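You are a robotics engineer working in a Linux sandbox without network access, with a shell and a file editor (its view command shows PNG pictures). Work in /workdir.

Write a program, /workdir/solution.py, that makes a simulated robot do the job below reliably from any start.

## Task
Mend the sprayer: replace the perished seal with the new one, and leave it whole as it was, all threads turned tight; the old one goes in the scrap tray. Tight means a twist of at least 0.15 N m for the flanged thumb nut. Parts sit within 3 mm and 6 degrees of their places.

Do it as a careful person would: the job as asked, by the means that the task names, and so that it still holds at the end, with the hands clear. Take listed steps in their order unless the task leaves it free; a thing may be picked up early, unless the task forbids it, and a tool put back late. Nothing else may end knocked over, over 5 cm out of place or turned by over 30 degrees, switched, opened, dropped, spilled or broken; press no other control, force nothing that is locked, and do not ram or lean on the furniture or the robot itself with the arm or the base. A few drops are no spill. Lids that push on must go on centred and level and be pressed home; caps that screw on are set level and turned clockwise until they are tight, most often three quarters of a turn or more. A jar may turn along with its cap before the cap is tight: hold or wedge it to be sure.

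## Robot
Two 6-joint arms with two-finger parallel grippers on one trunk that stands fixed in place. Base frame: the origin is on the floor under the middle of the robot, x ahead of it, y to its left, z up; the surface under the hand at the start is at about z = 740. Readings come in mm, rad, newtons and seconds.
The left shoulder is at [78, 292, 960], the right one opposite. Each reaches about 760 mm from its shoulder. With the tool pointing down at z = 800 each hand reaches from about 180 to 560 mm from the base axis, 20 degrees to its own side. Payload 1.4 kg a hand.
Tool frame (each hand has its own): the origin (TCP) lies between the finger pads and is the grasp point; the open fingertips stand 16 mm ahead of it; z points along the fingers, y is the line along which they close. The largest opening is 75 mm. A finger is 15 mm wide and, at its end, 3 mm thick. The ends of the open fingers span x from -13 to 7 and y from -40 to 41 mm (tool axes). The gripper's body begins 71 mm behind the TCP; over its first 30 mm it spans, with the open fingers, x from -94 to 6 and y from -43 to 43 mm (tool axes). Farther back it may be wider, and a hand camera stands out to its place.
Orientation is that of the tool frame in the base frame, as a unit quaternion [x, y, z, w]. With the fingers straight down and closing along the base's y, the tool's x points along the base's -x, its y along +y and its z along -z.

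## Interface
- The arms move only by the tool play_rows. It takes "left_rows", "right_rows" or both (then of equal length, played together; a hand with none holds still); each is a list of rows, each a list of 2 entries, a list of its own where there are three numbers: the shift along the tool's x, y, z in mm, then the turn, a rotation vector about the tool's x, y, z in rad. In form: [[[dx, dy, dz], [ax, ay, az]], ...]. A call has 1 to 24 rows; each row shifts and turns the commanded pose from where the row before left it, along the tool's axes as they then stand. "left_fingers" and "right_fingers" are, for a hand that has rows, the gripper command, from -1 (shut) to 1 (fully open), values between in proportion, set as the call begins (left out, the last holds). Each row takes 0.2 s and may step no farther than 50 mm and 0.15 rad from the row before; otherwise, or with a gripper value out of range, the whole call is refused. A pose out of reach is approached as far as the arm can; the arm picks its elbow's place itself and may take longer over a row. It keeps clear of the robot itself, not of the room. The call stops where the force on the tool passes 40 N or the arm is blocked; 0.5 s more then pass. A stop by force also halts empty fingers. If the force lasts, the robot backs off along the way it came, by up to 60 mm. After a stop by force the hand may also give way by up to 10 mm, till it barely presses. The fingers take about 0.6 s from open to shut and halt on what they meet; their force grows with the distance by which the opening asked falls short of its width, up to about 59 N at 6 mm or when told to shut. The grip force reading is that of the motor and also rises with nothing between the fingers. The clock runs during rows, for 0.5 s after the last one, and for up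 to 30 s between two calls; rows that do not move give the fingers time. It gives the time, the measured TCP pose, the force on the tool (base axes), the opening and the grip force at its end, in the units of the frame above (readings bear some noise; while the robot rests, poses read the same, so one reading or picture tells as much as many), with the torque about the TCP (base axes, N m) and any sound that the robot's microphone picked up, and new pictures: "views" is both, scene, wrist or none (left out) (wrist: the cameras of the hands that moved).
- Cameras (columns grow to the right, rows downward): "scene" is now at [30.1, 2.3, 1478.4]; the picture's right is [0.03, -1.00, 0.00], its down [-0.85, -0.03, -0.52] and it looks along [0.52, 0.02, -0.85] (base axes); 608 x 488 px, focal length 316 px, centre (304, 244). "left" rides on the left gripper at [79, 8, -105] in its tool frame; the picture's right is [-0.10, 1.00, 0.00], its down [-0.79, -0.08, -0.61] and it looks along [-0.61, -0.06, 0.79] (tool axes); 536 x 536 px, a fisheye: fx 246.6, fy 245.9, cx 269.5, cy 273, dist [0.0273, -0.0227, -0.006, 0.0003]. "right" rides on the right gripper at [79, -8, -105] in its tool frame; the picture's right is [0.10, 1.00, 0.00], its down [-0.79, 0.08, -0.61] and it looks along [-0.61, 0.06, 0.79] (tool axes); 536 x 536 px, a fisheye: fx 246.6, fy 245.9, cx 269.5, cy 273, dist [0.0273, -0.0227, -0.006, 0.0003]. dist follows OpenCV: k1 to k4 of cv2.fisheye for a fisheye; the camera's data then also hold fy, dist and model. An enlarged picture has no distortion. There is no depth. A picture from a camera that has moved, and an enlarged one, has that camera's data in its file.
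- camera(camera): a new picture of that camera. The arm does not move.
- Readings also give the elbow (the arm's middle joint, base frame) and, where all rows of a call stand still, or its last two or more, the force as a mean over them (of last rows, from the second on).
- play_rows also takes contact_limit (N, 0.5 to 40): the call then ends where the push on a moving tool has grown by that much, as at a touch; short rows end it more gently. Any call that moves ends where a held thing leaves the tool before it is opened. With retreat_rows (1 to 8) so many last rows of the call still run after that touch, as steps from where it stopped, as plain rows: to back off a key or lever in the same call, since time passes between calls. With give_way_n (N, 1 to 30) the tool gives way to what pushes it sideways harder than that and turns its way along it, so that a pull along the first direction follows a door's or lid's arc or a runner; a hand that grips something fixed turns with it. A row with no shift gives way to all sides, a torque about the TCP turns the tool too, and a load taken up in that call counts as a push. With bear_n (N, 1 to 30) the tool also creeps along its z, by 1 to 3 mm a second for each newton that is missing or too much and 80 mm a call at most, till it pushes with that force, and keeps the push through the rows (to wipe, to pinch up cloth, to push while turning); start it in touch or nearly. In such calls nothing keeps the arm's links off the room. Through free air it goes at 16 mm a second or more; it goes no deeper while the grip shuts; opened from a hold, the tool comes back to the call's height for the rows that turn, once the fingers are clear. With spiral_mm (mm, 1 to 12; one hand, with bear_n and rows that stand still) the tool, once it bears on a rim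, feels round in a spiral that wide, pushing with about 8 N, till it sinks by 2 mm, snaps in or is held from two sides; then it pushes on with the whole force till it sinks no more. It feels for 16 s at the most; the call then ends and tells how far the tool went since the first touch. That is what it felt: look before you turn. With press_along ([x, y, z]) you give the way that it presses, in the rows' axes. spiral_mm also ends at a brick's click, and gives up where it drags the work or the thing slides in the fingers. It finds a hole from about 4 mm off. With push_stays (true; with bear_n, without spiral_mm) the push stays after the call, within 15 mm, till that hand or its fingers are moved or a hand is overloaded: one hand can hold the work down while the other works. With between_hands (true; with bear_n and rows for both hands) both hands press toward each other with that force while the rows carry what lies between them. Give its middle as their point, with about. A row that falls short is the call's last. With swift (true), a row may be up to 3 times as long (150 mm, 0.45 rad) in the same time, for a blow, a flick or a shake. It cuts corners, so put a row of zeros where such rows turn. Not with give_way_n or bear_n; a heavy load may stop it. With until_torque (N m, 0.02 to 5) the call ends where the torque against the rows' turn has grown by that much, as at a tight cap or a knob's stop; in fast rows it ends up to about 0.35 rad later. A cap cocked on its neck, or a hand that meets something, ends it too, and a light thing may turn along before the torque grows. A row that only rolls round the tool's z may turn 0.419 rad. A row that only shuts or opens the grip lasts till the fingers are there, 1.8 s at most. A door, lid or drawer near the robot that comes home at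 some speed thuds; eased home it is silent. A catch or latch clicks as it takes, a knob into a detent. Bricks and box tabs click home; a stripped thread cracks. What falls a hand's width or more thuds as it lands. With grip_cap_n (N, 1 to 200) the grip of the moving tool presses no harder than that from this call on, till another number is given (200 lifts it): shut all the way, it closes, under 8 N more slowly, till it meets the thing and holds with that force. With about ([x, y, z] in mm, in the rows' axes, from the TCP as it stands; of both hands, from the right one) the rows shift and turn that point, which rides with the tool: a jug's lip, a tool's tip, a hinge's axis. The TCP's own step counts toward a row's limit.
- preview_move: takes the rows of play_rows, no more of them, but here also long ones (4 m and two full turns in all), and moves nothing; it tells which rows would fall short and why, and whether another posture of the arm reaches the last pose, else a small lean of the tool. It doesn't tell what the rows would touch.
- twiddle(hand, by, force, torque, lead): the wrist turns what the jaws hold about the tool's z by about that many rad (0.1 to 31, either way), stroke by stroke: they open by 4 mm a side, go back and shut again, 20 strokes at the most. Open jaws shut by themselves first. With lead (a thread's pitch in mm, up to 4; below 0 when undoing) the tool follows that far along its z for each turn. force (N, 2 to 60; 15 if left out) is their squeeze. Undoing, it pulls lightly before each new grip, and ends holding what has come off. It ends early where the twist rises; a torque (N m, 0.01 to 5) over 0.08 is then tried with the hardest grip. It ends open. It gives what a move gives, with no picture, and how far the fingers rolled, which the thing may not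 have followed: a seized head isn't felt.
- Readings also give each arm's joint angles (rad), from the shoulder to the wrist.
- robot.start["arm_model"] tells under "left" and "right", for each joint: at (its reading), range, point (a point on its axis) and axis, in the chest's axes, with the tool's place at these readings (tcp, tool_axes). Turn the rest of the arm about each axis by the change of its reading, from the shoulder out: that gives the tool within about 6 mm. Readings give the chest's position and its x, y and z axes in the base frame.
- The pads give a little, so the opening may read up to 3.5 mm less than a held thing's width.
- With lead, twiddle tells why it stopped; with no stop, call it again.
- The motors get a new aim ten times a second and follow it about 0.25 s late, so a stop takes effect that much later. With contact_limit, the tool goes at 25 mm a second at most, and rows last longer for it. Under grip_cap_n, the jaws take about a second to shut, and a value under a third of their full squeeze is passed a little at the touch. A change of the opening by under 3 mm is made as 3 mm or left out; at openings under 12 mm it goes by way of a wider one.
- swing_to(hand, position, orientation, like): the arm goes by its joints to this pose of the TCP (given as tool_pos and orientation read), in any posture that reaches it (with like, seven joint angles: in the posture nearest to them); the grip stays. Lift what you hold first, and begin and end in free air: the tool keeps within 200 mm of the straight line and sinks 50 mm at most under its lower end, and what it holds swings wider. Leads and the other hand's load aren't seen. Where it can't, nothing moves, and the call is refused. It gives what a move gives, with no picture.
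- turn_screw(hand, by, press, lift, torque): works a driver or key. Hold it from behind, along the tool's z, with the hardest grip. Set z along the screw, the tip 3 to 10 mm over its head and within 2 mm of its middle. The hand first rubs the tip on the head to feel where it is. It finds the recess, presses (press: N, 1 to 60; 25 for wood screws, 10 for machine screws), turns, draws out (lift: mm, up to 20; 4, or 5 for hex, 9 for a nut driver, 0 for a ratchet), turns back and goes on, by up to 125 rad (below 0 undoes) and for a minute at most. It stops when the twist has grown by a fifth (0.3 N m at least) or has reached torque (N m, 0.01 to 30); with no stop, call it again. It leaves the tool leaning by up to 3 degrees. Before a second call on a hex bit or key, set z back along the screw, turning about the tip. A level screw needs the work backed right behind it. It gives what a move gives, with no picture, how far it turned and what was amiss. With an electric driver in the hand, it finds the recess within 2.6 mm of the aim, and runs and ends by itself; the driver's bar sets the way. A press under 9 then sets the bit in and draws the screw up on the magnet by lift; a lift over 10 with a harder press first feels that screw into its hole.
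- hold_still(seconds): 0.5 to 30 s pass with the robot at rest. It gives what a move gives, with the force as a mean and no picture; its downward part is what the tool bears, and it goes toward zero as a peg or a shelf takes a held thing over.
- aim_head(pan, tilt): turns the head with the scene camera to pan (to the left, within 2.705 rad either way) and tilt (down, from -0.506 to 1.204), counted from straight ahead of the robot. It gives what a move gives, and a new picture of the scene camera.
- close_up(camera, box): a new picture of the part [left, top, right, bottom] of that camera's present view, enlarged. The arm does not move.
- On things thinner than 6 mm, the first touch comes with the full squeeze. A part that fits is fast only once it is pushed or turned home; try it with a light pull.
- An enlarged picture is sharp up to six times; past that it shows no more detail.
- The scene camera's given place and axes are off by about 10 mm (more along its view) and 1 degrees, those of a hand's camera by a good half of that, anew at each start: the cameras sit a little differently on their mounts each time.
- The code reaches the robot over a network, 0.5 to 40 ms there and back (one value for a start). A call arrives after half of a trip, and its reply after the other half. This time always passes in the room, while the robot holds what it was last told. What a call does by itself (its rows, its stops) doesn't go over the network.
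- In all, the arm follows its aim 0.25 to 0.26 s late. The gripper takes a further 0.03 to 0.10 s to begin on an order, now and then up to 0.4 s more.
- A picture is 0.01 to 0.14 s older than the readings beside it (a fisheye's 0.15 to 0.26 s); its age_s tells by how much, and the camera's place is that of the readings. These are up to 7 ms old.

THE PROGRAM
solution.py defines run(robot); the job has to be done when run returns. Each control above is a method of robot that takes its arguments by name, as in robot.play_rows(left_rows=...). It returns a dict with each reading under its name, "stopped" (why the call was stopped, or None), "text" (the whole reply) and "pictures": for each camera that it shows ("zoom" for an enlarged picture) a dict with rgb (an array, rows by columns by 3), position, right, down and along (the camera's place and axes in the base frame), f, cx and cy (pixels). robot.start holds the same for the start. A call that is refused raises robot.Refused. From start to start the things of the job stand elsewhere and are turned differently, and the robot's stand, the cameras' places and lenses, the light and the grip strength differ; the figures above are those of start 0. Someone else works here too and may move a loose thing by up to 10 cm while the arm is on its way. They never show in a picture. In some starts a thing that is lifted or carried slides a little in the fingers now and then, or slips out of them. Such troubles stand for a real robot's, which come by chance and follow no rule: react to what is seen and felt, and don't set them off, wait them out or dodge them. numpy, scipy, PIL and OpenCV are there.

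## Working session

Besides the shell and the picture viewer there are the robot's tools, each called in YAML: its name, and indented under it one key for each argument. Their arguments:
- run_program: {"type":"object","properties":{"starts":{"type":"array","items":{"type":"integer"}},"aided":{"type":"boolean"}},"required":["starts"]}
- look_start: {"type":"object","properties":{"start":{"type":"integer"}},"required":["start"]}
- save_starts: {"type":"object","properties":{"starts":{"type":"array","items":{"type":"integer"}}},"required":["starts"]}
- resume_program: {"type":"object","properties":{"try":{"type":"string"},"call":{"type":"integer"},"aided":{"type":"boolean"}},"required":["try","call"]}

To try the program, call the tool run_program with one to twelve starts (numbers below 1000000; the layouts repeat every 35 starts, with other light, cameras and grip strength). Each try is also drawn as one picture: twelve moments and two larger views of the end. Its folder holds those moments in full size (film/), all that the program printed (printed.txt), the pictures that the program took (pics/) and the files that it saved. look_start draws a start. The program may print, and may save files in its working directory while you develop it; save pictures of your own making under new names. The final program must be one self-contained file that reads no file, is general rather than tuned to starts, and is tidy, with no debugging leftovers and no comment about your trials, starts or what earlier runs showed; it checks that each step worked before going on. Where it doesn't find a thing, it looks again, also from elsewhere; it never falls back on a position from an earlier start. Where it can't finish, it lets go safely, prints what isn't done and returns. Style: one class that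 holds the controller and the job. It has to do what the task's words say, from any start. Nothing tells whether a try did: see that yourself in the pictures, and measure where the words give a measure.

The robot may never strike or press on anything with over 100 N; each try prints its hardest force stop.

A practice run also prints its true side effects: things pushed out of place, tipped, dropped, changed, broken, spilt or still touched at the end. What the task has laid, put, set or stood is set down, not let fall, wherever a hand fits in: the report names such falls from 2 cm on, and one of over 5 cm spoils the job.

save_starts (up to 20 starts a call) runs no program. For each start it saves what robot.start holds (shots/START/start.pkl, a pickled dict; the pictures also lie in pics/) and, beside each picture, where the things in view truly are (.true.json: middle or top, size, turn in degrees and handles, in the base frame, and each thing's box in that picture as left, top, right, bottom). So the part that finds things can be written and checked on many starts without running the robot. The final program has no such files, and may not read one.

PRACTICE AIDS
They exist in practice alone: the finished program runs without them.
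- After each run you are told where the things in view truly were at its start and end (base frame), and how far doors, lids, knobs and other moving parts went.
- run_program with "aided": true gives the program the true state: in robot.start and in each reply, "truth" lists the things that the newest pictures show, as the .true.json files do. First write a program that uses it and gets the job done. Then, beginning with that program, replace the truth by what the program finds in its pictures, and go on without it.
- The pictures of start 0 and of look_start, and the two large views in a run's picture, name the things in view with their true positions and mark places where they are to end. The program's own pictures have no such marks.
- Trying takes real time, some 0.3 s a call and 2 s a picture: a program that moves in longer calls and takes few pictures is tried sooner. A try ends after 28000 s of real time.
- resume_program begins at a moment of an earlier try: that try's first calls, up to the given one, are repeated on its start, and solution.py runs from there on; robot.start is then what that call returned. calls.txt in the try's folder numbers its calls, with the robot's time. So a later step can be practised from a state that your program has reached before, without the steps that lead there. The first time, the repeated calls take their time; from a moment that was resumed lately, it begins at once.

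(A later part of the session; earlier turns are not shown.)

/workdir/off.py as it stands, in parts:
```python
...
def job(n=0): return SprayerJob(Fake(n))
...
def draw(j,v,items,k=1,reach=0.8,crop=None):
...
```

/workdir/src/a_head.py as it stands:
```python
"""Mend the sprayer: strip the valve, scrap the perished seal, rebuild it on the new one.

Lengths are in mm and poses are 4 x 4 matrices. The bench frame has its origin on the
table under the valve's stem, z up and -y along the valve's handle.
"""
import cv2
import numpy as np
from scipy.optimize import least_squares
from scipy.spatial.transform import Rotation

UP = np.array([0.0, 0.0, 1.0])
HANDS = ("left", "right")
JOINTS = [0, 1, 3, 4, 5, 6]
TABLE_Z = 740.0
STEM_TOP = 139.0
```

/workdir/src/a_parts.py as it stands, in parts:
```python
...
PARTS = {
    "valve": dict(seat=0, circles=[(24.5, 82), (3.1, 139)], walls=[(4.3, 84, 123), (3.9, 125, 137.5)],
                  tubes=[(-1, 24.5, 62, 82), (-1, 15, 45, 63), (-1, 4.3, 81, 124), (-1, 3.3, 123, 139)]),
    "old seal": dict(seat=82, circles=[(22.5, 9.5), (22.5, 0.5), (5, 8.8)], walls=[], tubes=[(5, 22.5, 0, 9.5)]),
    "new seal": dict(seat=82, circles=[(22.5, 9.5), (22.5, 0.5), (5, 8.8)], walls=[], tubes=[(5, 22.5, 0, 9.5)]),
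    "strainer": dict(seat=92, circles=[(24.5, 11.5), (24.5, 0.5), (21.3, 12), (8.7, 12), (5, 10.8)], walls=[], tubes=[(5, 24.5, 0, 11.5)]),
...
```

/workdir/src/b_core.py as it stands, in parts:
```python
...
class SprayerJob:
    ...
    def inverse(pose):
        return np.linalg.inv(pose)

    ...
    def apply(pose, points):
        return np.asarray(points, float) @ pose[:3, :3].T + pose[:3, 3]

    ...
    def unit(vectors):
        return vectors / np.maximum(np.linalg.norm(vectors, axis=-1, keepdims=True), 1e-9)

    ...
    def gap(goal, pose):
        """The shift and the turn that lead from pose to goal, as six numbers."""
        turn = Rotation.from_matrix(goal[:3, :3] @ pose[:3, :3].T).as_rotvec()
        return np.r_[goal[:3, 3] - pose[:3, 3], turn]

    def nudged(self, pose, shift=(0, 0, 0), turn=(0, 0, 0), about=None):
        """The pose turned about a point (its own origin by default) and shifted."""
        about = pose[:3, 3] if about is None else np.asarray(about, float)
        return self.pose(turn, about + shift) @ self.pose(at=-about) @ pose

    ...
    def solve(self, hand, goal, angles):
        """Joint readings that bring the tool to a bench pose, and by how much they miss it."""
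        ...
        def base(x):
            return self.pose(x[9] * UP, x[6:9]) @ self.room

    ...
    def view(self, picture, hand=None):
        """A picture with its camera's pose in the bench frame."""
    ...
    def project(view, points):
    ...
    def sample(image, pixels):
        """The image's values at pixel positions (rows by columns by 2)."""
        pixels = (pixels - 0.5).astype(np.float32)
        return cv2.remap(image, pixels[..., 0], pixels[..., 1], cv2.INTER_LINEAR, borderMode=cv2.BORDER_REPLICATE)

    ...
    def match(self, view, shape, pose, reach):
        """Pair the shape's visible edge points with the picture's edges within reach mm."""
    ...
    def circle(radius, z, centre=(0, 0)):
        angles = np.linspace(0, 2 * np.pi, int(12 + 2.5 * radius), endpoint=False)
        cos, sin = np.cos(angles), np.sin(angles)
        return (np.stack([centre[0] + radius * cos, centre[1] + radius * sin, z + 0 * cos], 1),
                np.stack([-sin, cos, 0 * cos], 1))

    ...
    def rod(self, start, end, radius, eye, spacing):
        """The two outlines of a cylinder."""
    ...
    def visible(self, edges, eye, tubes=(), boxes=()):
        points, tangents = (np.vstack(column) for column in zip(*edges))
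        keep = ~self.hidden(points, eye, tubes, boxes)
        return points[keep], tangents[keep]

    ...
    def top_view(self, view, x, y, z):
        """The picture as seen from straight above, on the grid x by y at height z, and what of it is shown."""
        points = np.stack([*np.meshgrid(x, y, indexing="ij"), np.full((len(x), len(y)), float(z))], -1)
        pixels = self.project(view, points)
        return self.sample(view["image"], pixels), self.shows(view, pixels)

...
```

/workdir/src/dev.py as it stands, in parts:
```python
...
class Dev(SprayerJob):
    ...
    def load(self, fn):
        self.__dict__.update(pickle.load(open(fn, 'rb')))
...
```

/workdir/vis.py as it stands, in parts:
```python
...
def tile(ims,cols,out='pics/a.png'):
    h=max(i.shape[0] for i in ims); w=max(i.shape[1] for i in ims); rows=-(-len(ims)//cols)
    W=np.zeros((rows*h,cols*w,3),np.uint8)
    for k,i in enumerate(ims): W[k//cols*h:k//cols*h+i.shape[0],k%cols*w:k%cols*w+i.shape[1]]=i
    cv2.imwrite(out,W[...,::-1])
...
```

View /workdir/pics/a.png

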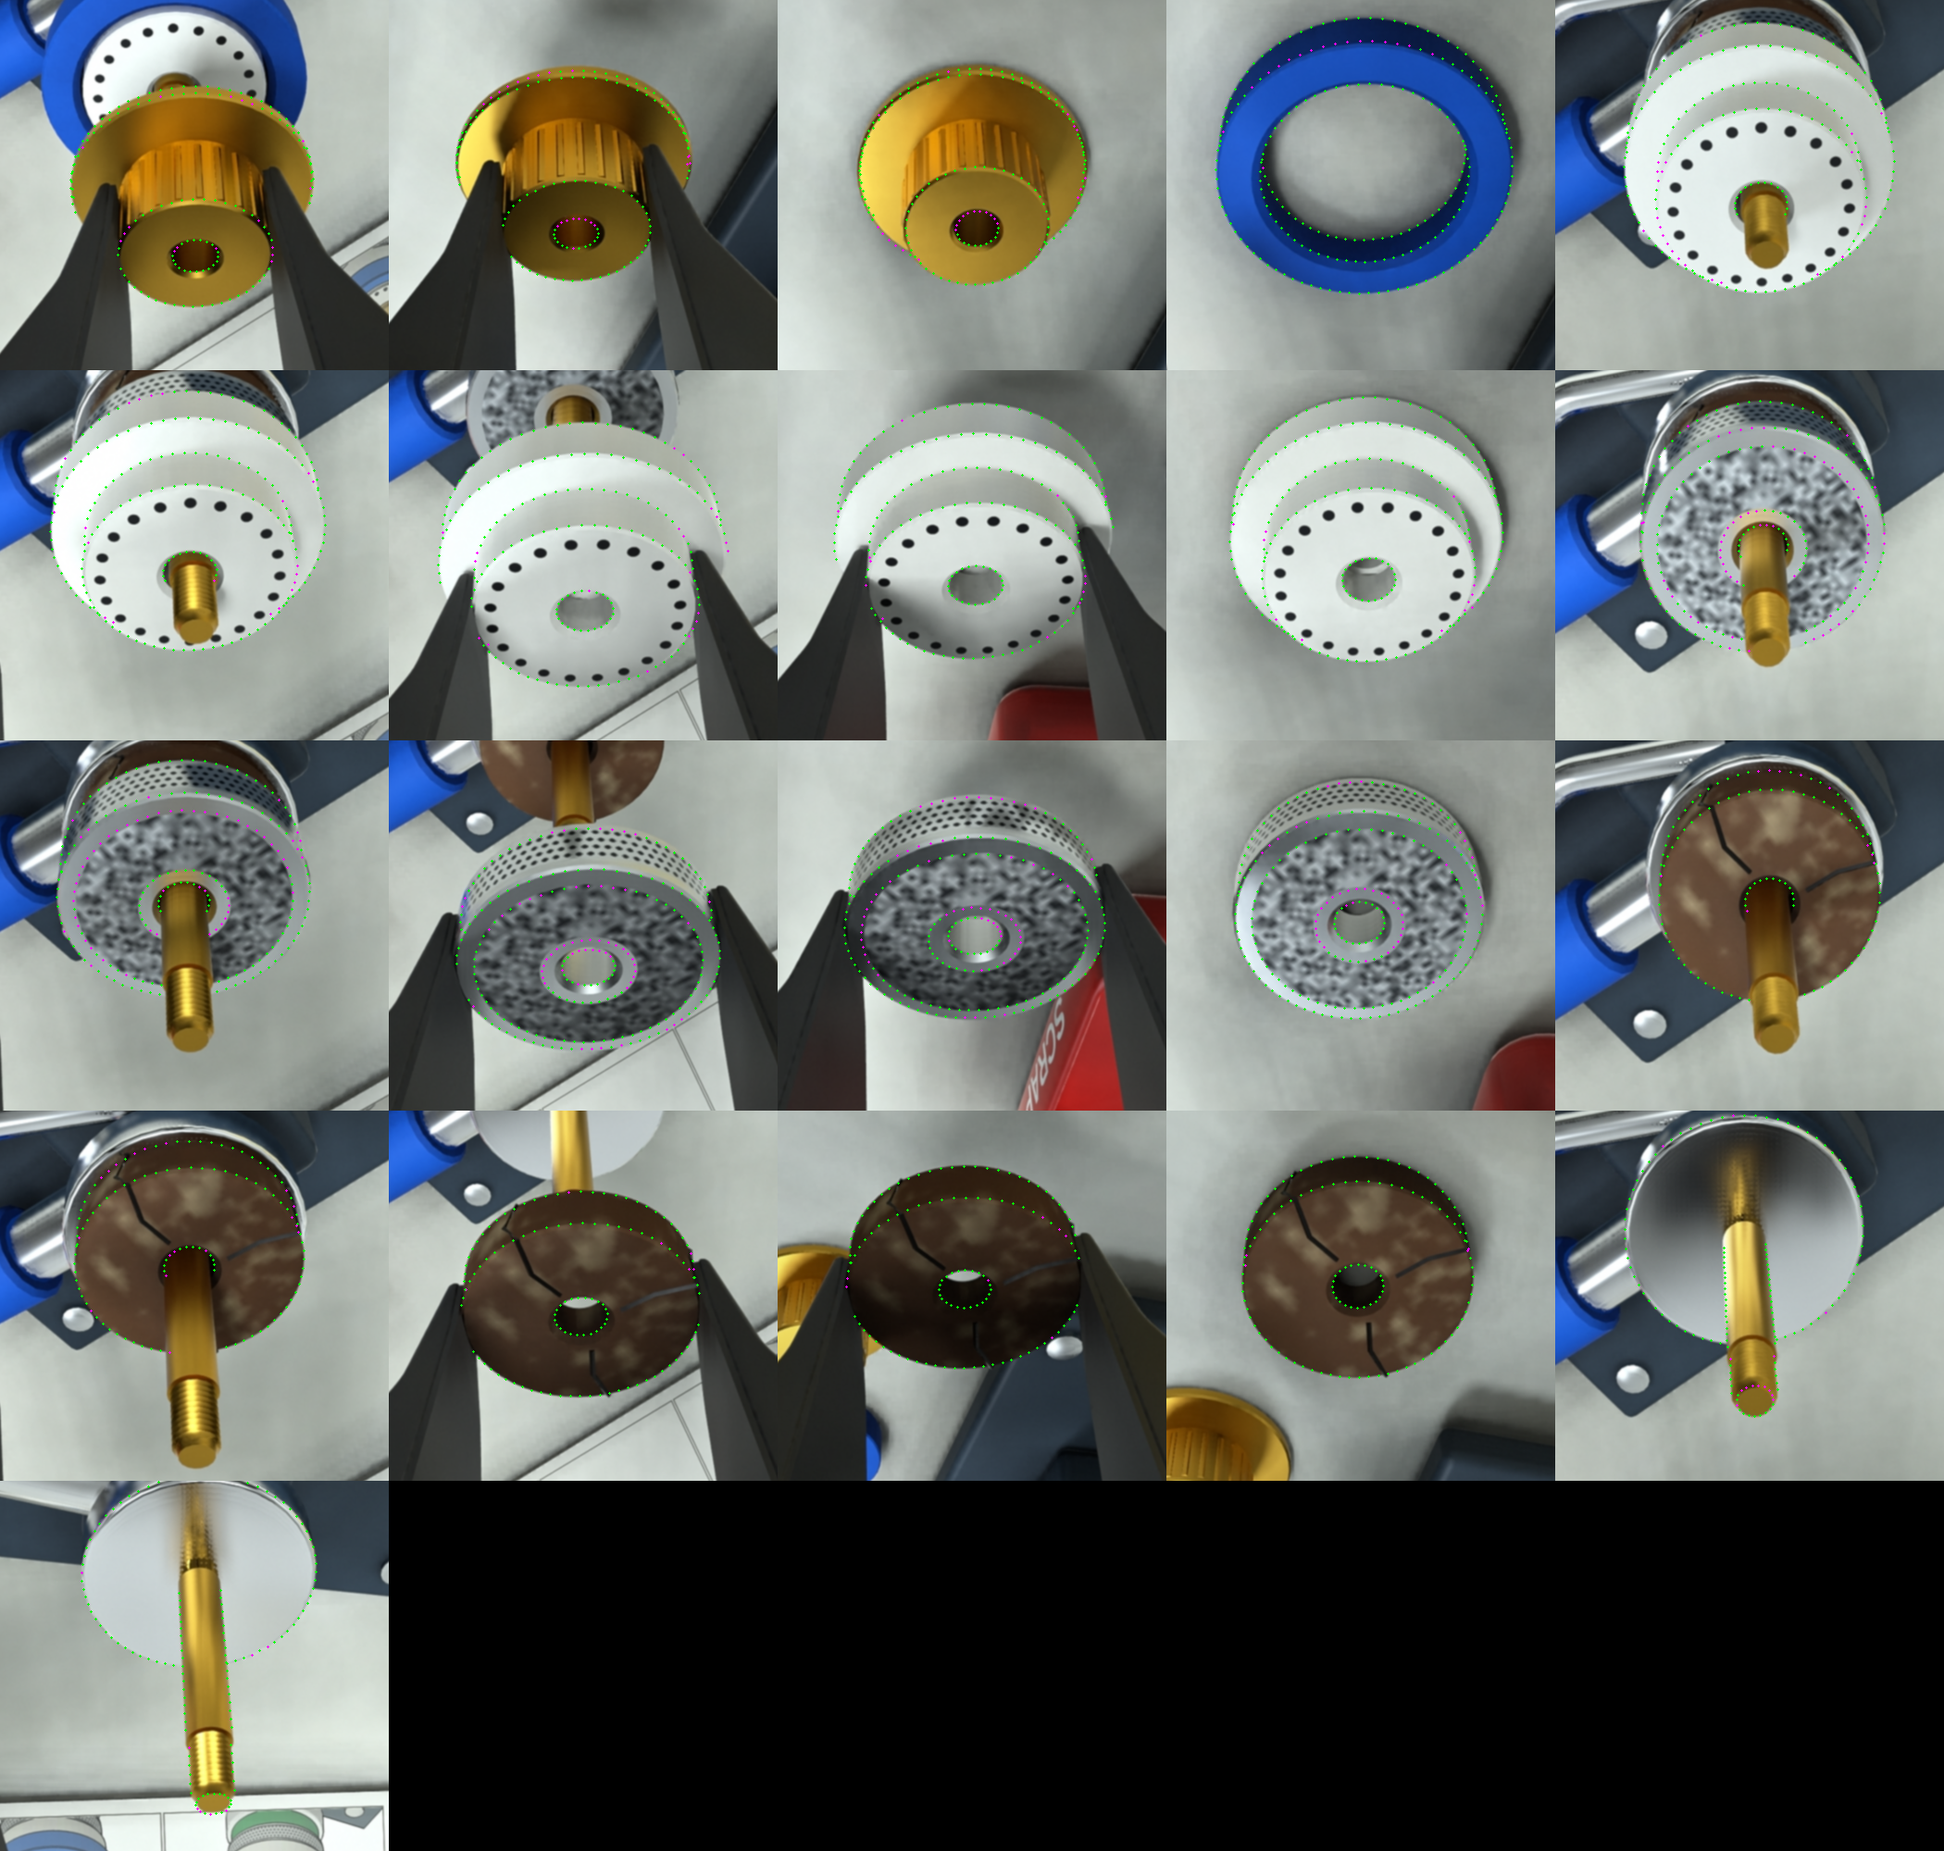

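```bash
cd /workdir; cat > t24.py <<'E'
from off import *
j=job(14); items=pickle.load(open('items.pkl','rb'))
for it in items: it[2]['image']=it[2]['image'].astype(np.float32)
INIT={'valve':[(24.5,82),(3.1,139),(4.3,124)],
'old seal':[(22.5,9.5),(22.5,.5),(5,8.8),(6.2,10)],
'strainer':[(24.5,11.5),(24.5,.5),(21.3,12),(9.0,12),(5.2,10.8),(6.4,12)],
'face':[(26.5,9.5),(26.5,.5),(20,19.5),(20,10),(5,18.8),(6.2,20)],
'ring':[(29,9.1),(29,.5),(20.6,8.5),(20.6,1),(22.3,10)],
'nut':[(23.5,2.4),(14,19.4),(4.17,19.3),(23.5,.4),(5.1,20)]}
ims=[]
for name,C in INIT.items():
    C=np.array(C,float); C0=C.copy(); its=[list(i) for i in items if i[0]==name]; nv=len(its); nc=len(C)
    for reach in (.8,.6,.5,.4,.3,.3):
        A=[];b=[];w=[];ID=[]
        for k,(n,on,v,T,mid) in enumerate(its):
            tubes=PARTS[name]['tubes']+([(-1,4.8,0,139-PARTS[name]['seat'])] if on else [])
            shapes=[(c,lambda eye,c=c:j.visible([j.circle(*C[c])],eye,tubes)) for c in range(nc)]
            if PARTS[name]['walls']: shapes.append((-1,lambda eye:j.visible([e for r,a,bb in PARTS[name]['walls'] for e in j.rod(a*UP,bb*UP,r,eye,2.)],eye,tubes)))
            for c,sh in shapes:
                m=j.match(v,sh,T,reach)
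                if m is None: continue
                p,s,o,tr,sp=m; J=np.zeros((len(p),6*nv+2*nc)); J[:,6*k:6*k+3]=s; J[:,6*k+3:6*k+6]=np.cross(p-j.apply(T,mid),s)
                if c>=0:
                    loc=j.apply(j.inverse(T),p)*[1,1,0]; J[:,6*nv+2*c]=(s*(j.unit(loc)@T[:3,:3].T)).sum(1); J[:,6*nv+2*c+1]=s@T[:3,2]
                A.append(J);b.append(o);w.append(tr);ID.append(np.full(len(p),c))
        A,b,w,ID=map(np.concatenate,(A,b,w,ID)); sd=np.r_[np.tile([30,30,30,.01,.01,.001],nv),np.tile([.5,.5],nc)]; sd[6*nv]=1e-3; sd[6*nv+1]=.3
        x0=np.r_[np.concatenate([np.r_[0,0,0,j.gap(np.eye(4),it[3])[3:]] for it in its]),(C0-C).ravel()]; x=np.zeros(len(sd))
        for _ in range(8):
            ww=w/(1+((b-A@x)/.6)**2)**2; x=np.linalg.solve(A.T@(A*ww[:,None])+np.diag(1/sd**2),A.T@(ww*b)+x0/sd**2)
        for k,it in enumerate(its): it[3]=j.nudged(it[3],x[6*k:6*k+3],x[6*k+3:6*k+6],j.apply(it[3],it[4]))
        C+=x[6*nv:].reshape(-1,2)
    r=b-A@x
    print(name,[(round(c[0],2),round(c[1],2),'q%.2f'%np.mean((abs(r[ID==i])<.8)*(w[ID==i]>.2))) for i,c in enumerate(C.tolist())])
    print('   ',[np.round(it[3][:3,3],1).tolist() for it in its if it[1] or name=='valve'],[np.round(np.degrees(it[3][:2,2]),1).tolist() for it in its])
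    n,on,v,T,mid=its[-1]; ims.append(draw(j,v,[(lambda eye:j.visible([j.circle(*c) for c in C],eye,PARTS[name]['tubes']),T)],2,.4,(110,100,430,500) if name=='valve' else (110,100,430,430)))
tile(ims,3)
E
python3 t24.py
```

```text
valve [(24.5, 81.93, 'q0.77'), (2.9, 138.44, 'q0.92'), (4.37, 124.75, 'q0.91')]
    [[-2.3, 1.7, 3.9], [-2.8, -0.4, 1.6]] [[0.2, -0.4], [0.3, -0.1]]
old seal [(22.5, 9.54, 'q0.92'), (22.41, 0.14, 'q0.79'), (5.04, 8.89, 'q0.88'), (6.24, 10.17, 'q0.83')]
    [[-0.4, 0.6, 81.1], [0.2, 0.5, 81.1]] [[-0.2, 0.1], [0.1, -0.0], [-1.0, 0.6], [-0.9, 0.6], [0.1, 0.3]]
strainer [(24.5, 11.74, 'q0.81'), (24.55, 0.69, 'q0.56'), (21.36, 11.81, 'q0.74'), (9.19, 11.88, 'q0.83'), (5.18, 10.49, 'q0.84'), (6.38, 11.76, 'q0.84')]
    [[0.4, -0.7, 87.2], [-0.1, -0.0, 90.8]] [[-0.2, 0.1], [0.1, 0.2], [-0.3, -0.0], [-0.7, 1.0], [-0.6, 0.1]]
face [(26.5, 9.25, 'q0.90'), (26.52, 0.25, 'q0.87'), (20.0, 19.74, 'q0.81'), (19.97, 10.2, 'q0.85'), (5.02, 19.02, 'q0.96'), (6.25, 20.27, 'q0.69')]
    [[-0.5, -0.2, 104.1], [-0.6, -0.3, 103.9]] [[0.2, -0.1], [0.1, -0.1], [-0.1, -0.0], [0.0, 0.0], [-0.3, 0.4]]
ring [(29.0, 9.3, 'q0.99'), (29.03, 0.22, 'q0.95'), (20.76, 8.3, 'q0.98'), (20.78, 1.03, 'q0.97'), (22.24, 9.91, 'q1.00')]
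    [] [[0.1, 0.2]]
nut [(23.5, 2.4, 'q0.88'), (13.78, 19.76, 'q0.74'), (4.35, 19.04, 'q0.64'), (23.52, 0.46, 'q0.51'), (5.24, 19.84, 'q0.89')]
    [] [[-0.0, -0.6], [-0.4, 0.1], [0.1, 0.2]]
```

View /workdir/pics/a.png

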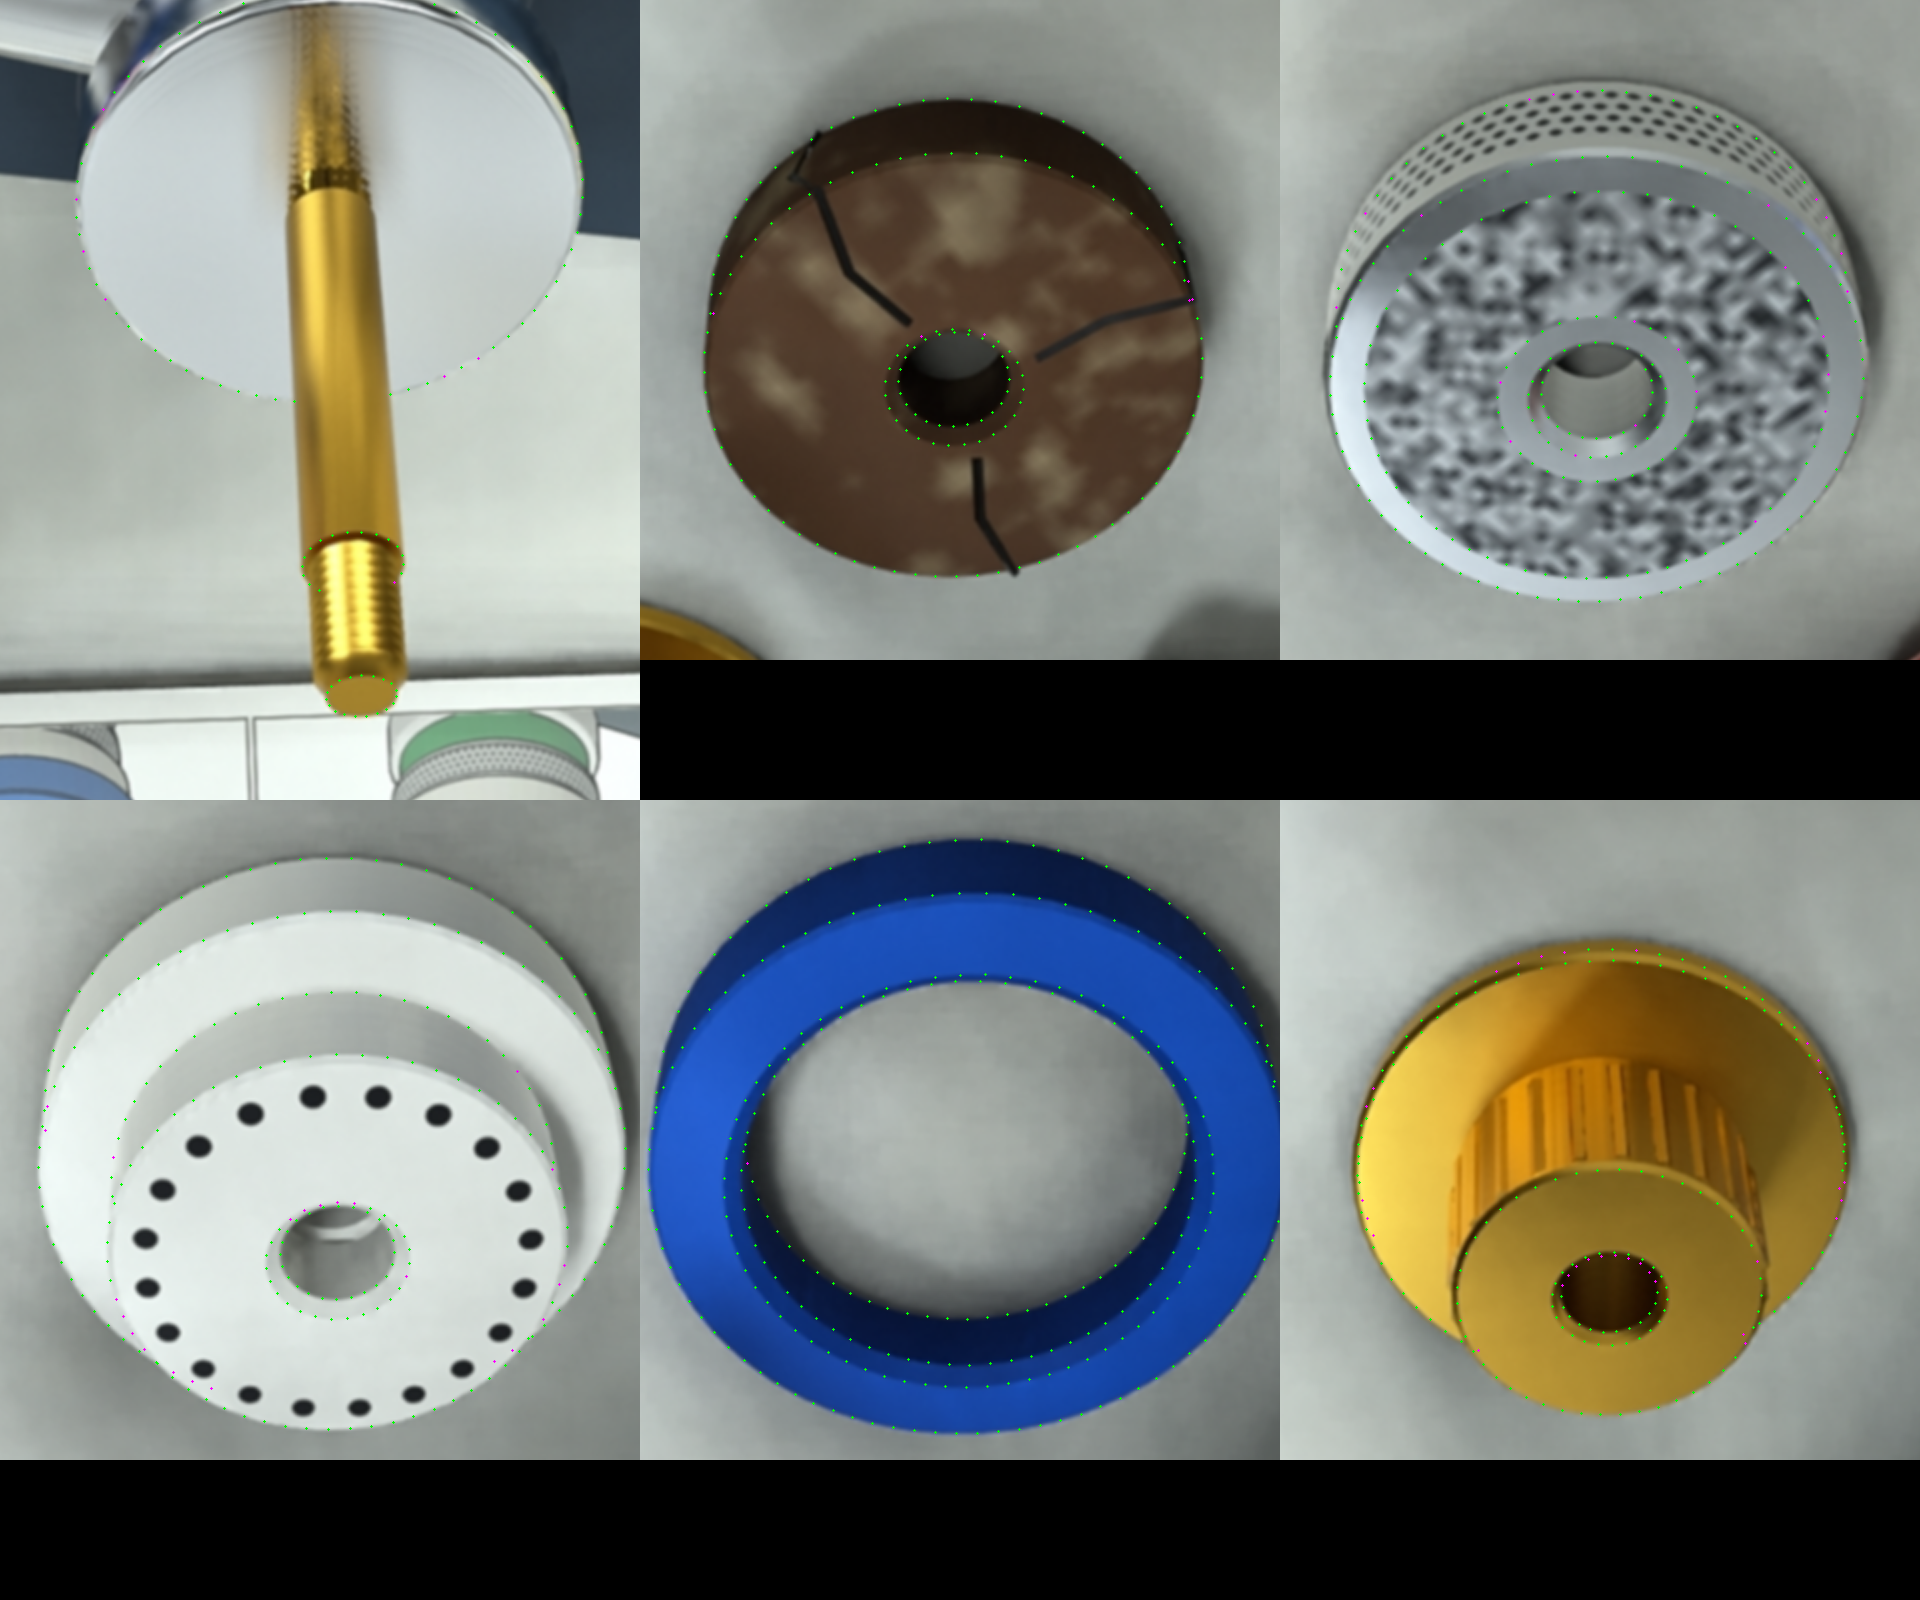

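```bash
cd /workdir; python3 - <<'E'
from off import *
j=job(14); items=pickle.load(open('items.pkl','rb'))
for n,on,v,T,mid in items:
    v['image']=v['image'].astype(np.float32)
    r,z={'nut':(10,20),'ring':(25.5,10),'face':(11,20),'strainer':(15,12),'old seal':(14,10),'valve':(15,82)}[n]
    c=np.log(j.sample(v['image'],j.project(v,j.apply(T,j.circle(r,z)[0]))[None])+6)[0]
    print(n,np.median(c[:,[0,2]]-c[:,[1]],0),np.exp(np.median(c,0)), np.median(v['image'].reshape(-1,3),0))
for s in (0,9,12,13,15,22,26,28):
    j=job(s); j.room=j.base['left']; v=j.view(j.now['pictures']['scene'])
    T={t['name']:t for c in ['scene','left','right'] for t in json.load(open(f'shots/{s}/pics/000_{c}.true.json'))['things'] if 'centre' in t}
    out=[]
    for n,k in (('new seal',lambda t:t[...,0]),('scrap tray',lambda t:-t[...,0]),('yellow spares board',lambda t:t[...,1])):
        c=T[n]['centre']; im=np.log(j.top_view(v,c[0]+np.arange(-30,30,2.),c[1]+np.arange(-30,30,2.),10)[0]+6); t=(im[...,[0,2]]-im[...,[1]]).reshape(-1,2); out.append(np.median(t[np.argsort(k(t))[:100]],0))
    c=T['flanged thumb nut']['centre']; im=np.log(j.top_view(v,c[0]-110+np.arange(-20,20,2.),c[1]+np.arange(-30,30,2.),0)[0]+6); out.append(np.median((im[...,[0,2]]-im[...,[1]]).reshape(-1,2),0))
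    print(s,out)
E
```

```text
nut [ 0.22 -1.05] [131.68 104.79  36.48] [135.12 113.   149.12]
nut [ 0.24 -1.12] [95.69 75.18 24.64] [129.75 128.75 118.75]
nut [ 0.21 -0.98] [159.86 128.92  47.96] [155.   159.75 152.62]
ring [-0.95  0.81] [ 30.67  79.36 177.93] [134.38 140.   142.88]
face [-0.04 -0.01] [224.88 234.29 231.76] [153.88 160.5  157.38]
face [-0.03 -0.02] [213.98 221.95 217.44] [171.   178.38 174.  ]
face [-0.04 -0.02] [197.81 204.94 200.88] [169.38 175.75 173.75]
face [-0.03 -0.02] [183.57 189.71 185.68] [148.5  151.75 146.  ]
face [-0.03 -0.02] [226.42 234.42 230.22] [158.5  164.62 166.88]
strainer [-0.06  0.03] [159.04 164.12 163.17] [141.5  143.25 165.38]
strainer [-0.06  0.02] [114.39 113.92 116.21] [124.81 128.25 138.12]
strainer [-0.06  0.02] [85.74 91.24 93.31] [101.69 101.25 110.94]
strainer [-0.06  0.02] [86.36 92.22 94.21] [135.75 131.38 127.56]
strainer [-0.06  0.03] [130.34 137.63 141.45] [153.   158.38 153.25]
old seal [ 0.25 -0.26] [106.88  84.34  63.36] [94.38 80.69 84.38]
old seal [ 0.27 -0.27] [89.78 67.55 50.33] [88.   82.38 81.94]
old seal [ 0.26 -0.25] [69.18 53.7  41.87] [110.44 107.62 118.28]
old seal [ 0.28 -0.28] [42.41 33.4  24.83] [117.   102.75  86.56]
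old seal [ 0.27 -0.27] [86.61 65.51 49.31] [147.5  152.88 144.62]
valve [-0.04  0.  ] [133.35 129.59 115.57] [129.88 127.94 145.88]
valve [-0.04 -0.  ] [204.   213.02 211.99] [170.5  176.88 170.38]
0 [array([-1.08, -0.68], dtype=float32), array([ 0.83, -0.01], dtype=float32), array([ 0.16, -1.21], dtype=float32), array([ 0.02, -0.04], dtype=float32)]
9 [array([-0.95, -0.84], dtype=float32), array([ 1.62, -0.3 ], dtype=float32), array([ 0.2 , -1.47], dtype=float32), array([ 0.06, -0.15], dtype=float32)]
12 [array([-1.11, -0.78], dtype=float32), array([ 1.44, -0.15], dtype=float32), array([ 0.18, -1.4 ], dtype=float32), array([-0.  , -0.09], dtype=float32)]
13 [array([ 0.08, -0.02], dtype=float32), array([ 1.64, -0.18], dtype=float32), array([ 0.16, -1.22], dtype=float32), array([ 0.07, -0.07], dtype=float32)]
15 [array([-1.18, -0.74], dtype=float32), array([ 1.51, -0.13], dtype=float32), array([ 0.11, -1.36], dtype=float32), array([-0.07, -0.05], dtype=float32)]
22 [array([-1.06, -0.74], dtype=float32), array([ 1.45, -0.1 ], dtype=float32), array([ 0.2 , -1.32], dtype=float32), array([ 0.03, -0.06], dtype=float32)]
26 [array([-0.94, -0.82], dtype=float32), array([ 1.59, -0.12], dtype=float32), array([ 0.16, -1.35], dtype=float32), array([ 0.01, -0.06], dtype=float32)]
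28 [array([-1.11, -0.7 ], dtype=float32), array([ 1.34, -0.1 ], dtype=float32), array([ 0.14, -1.26], dtype=float32), array([-0.02, -0.04], dtype=float32)]
```

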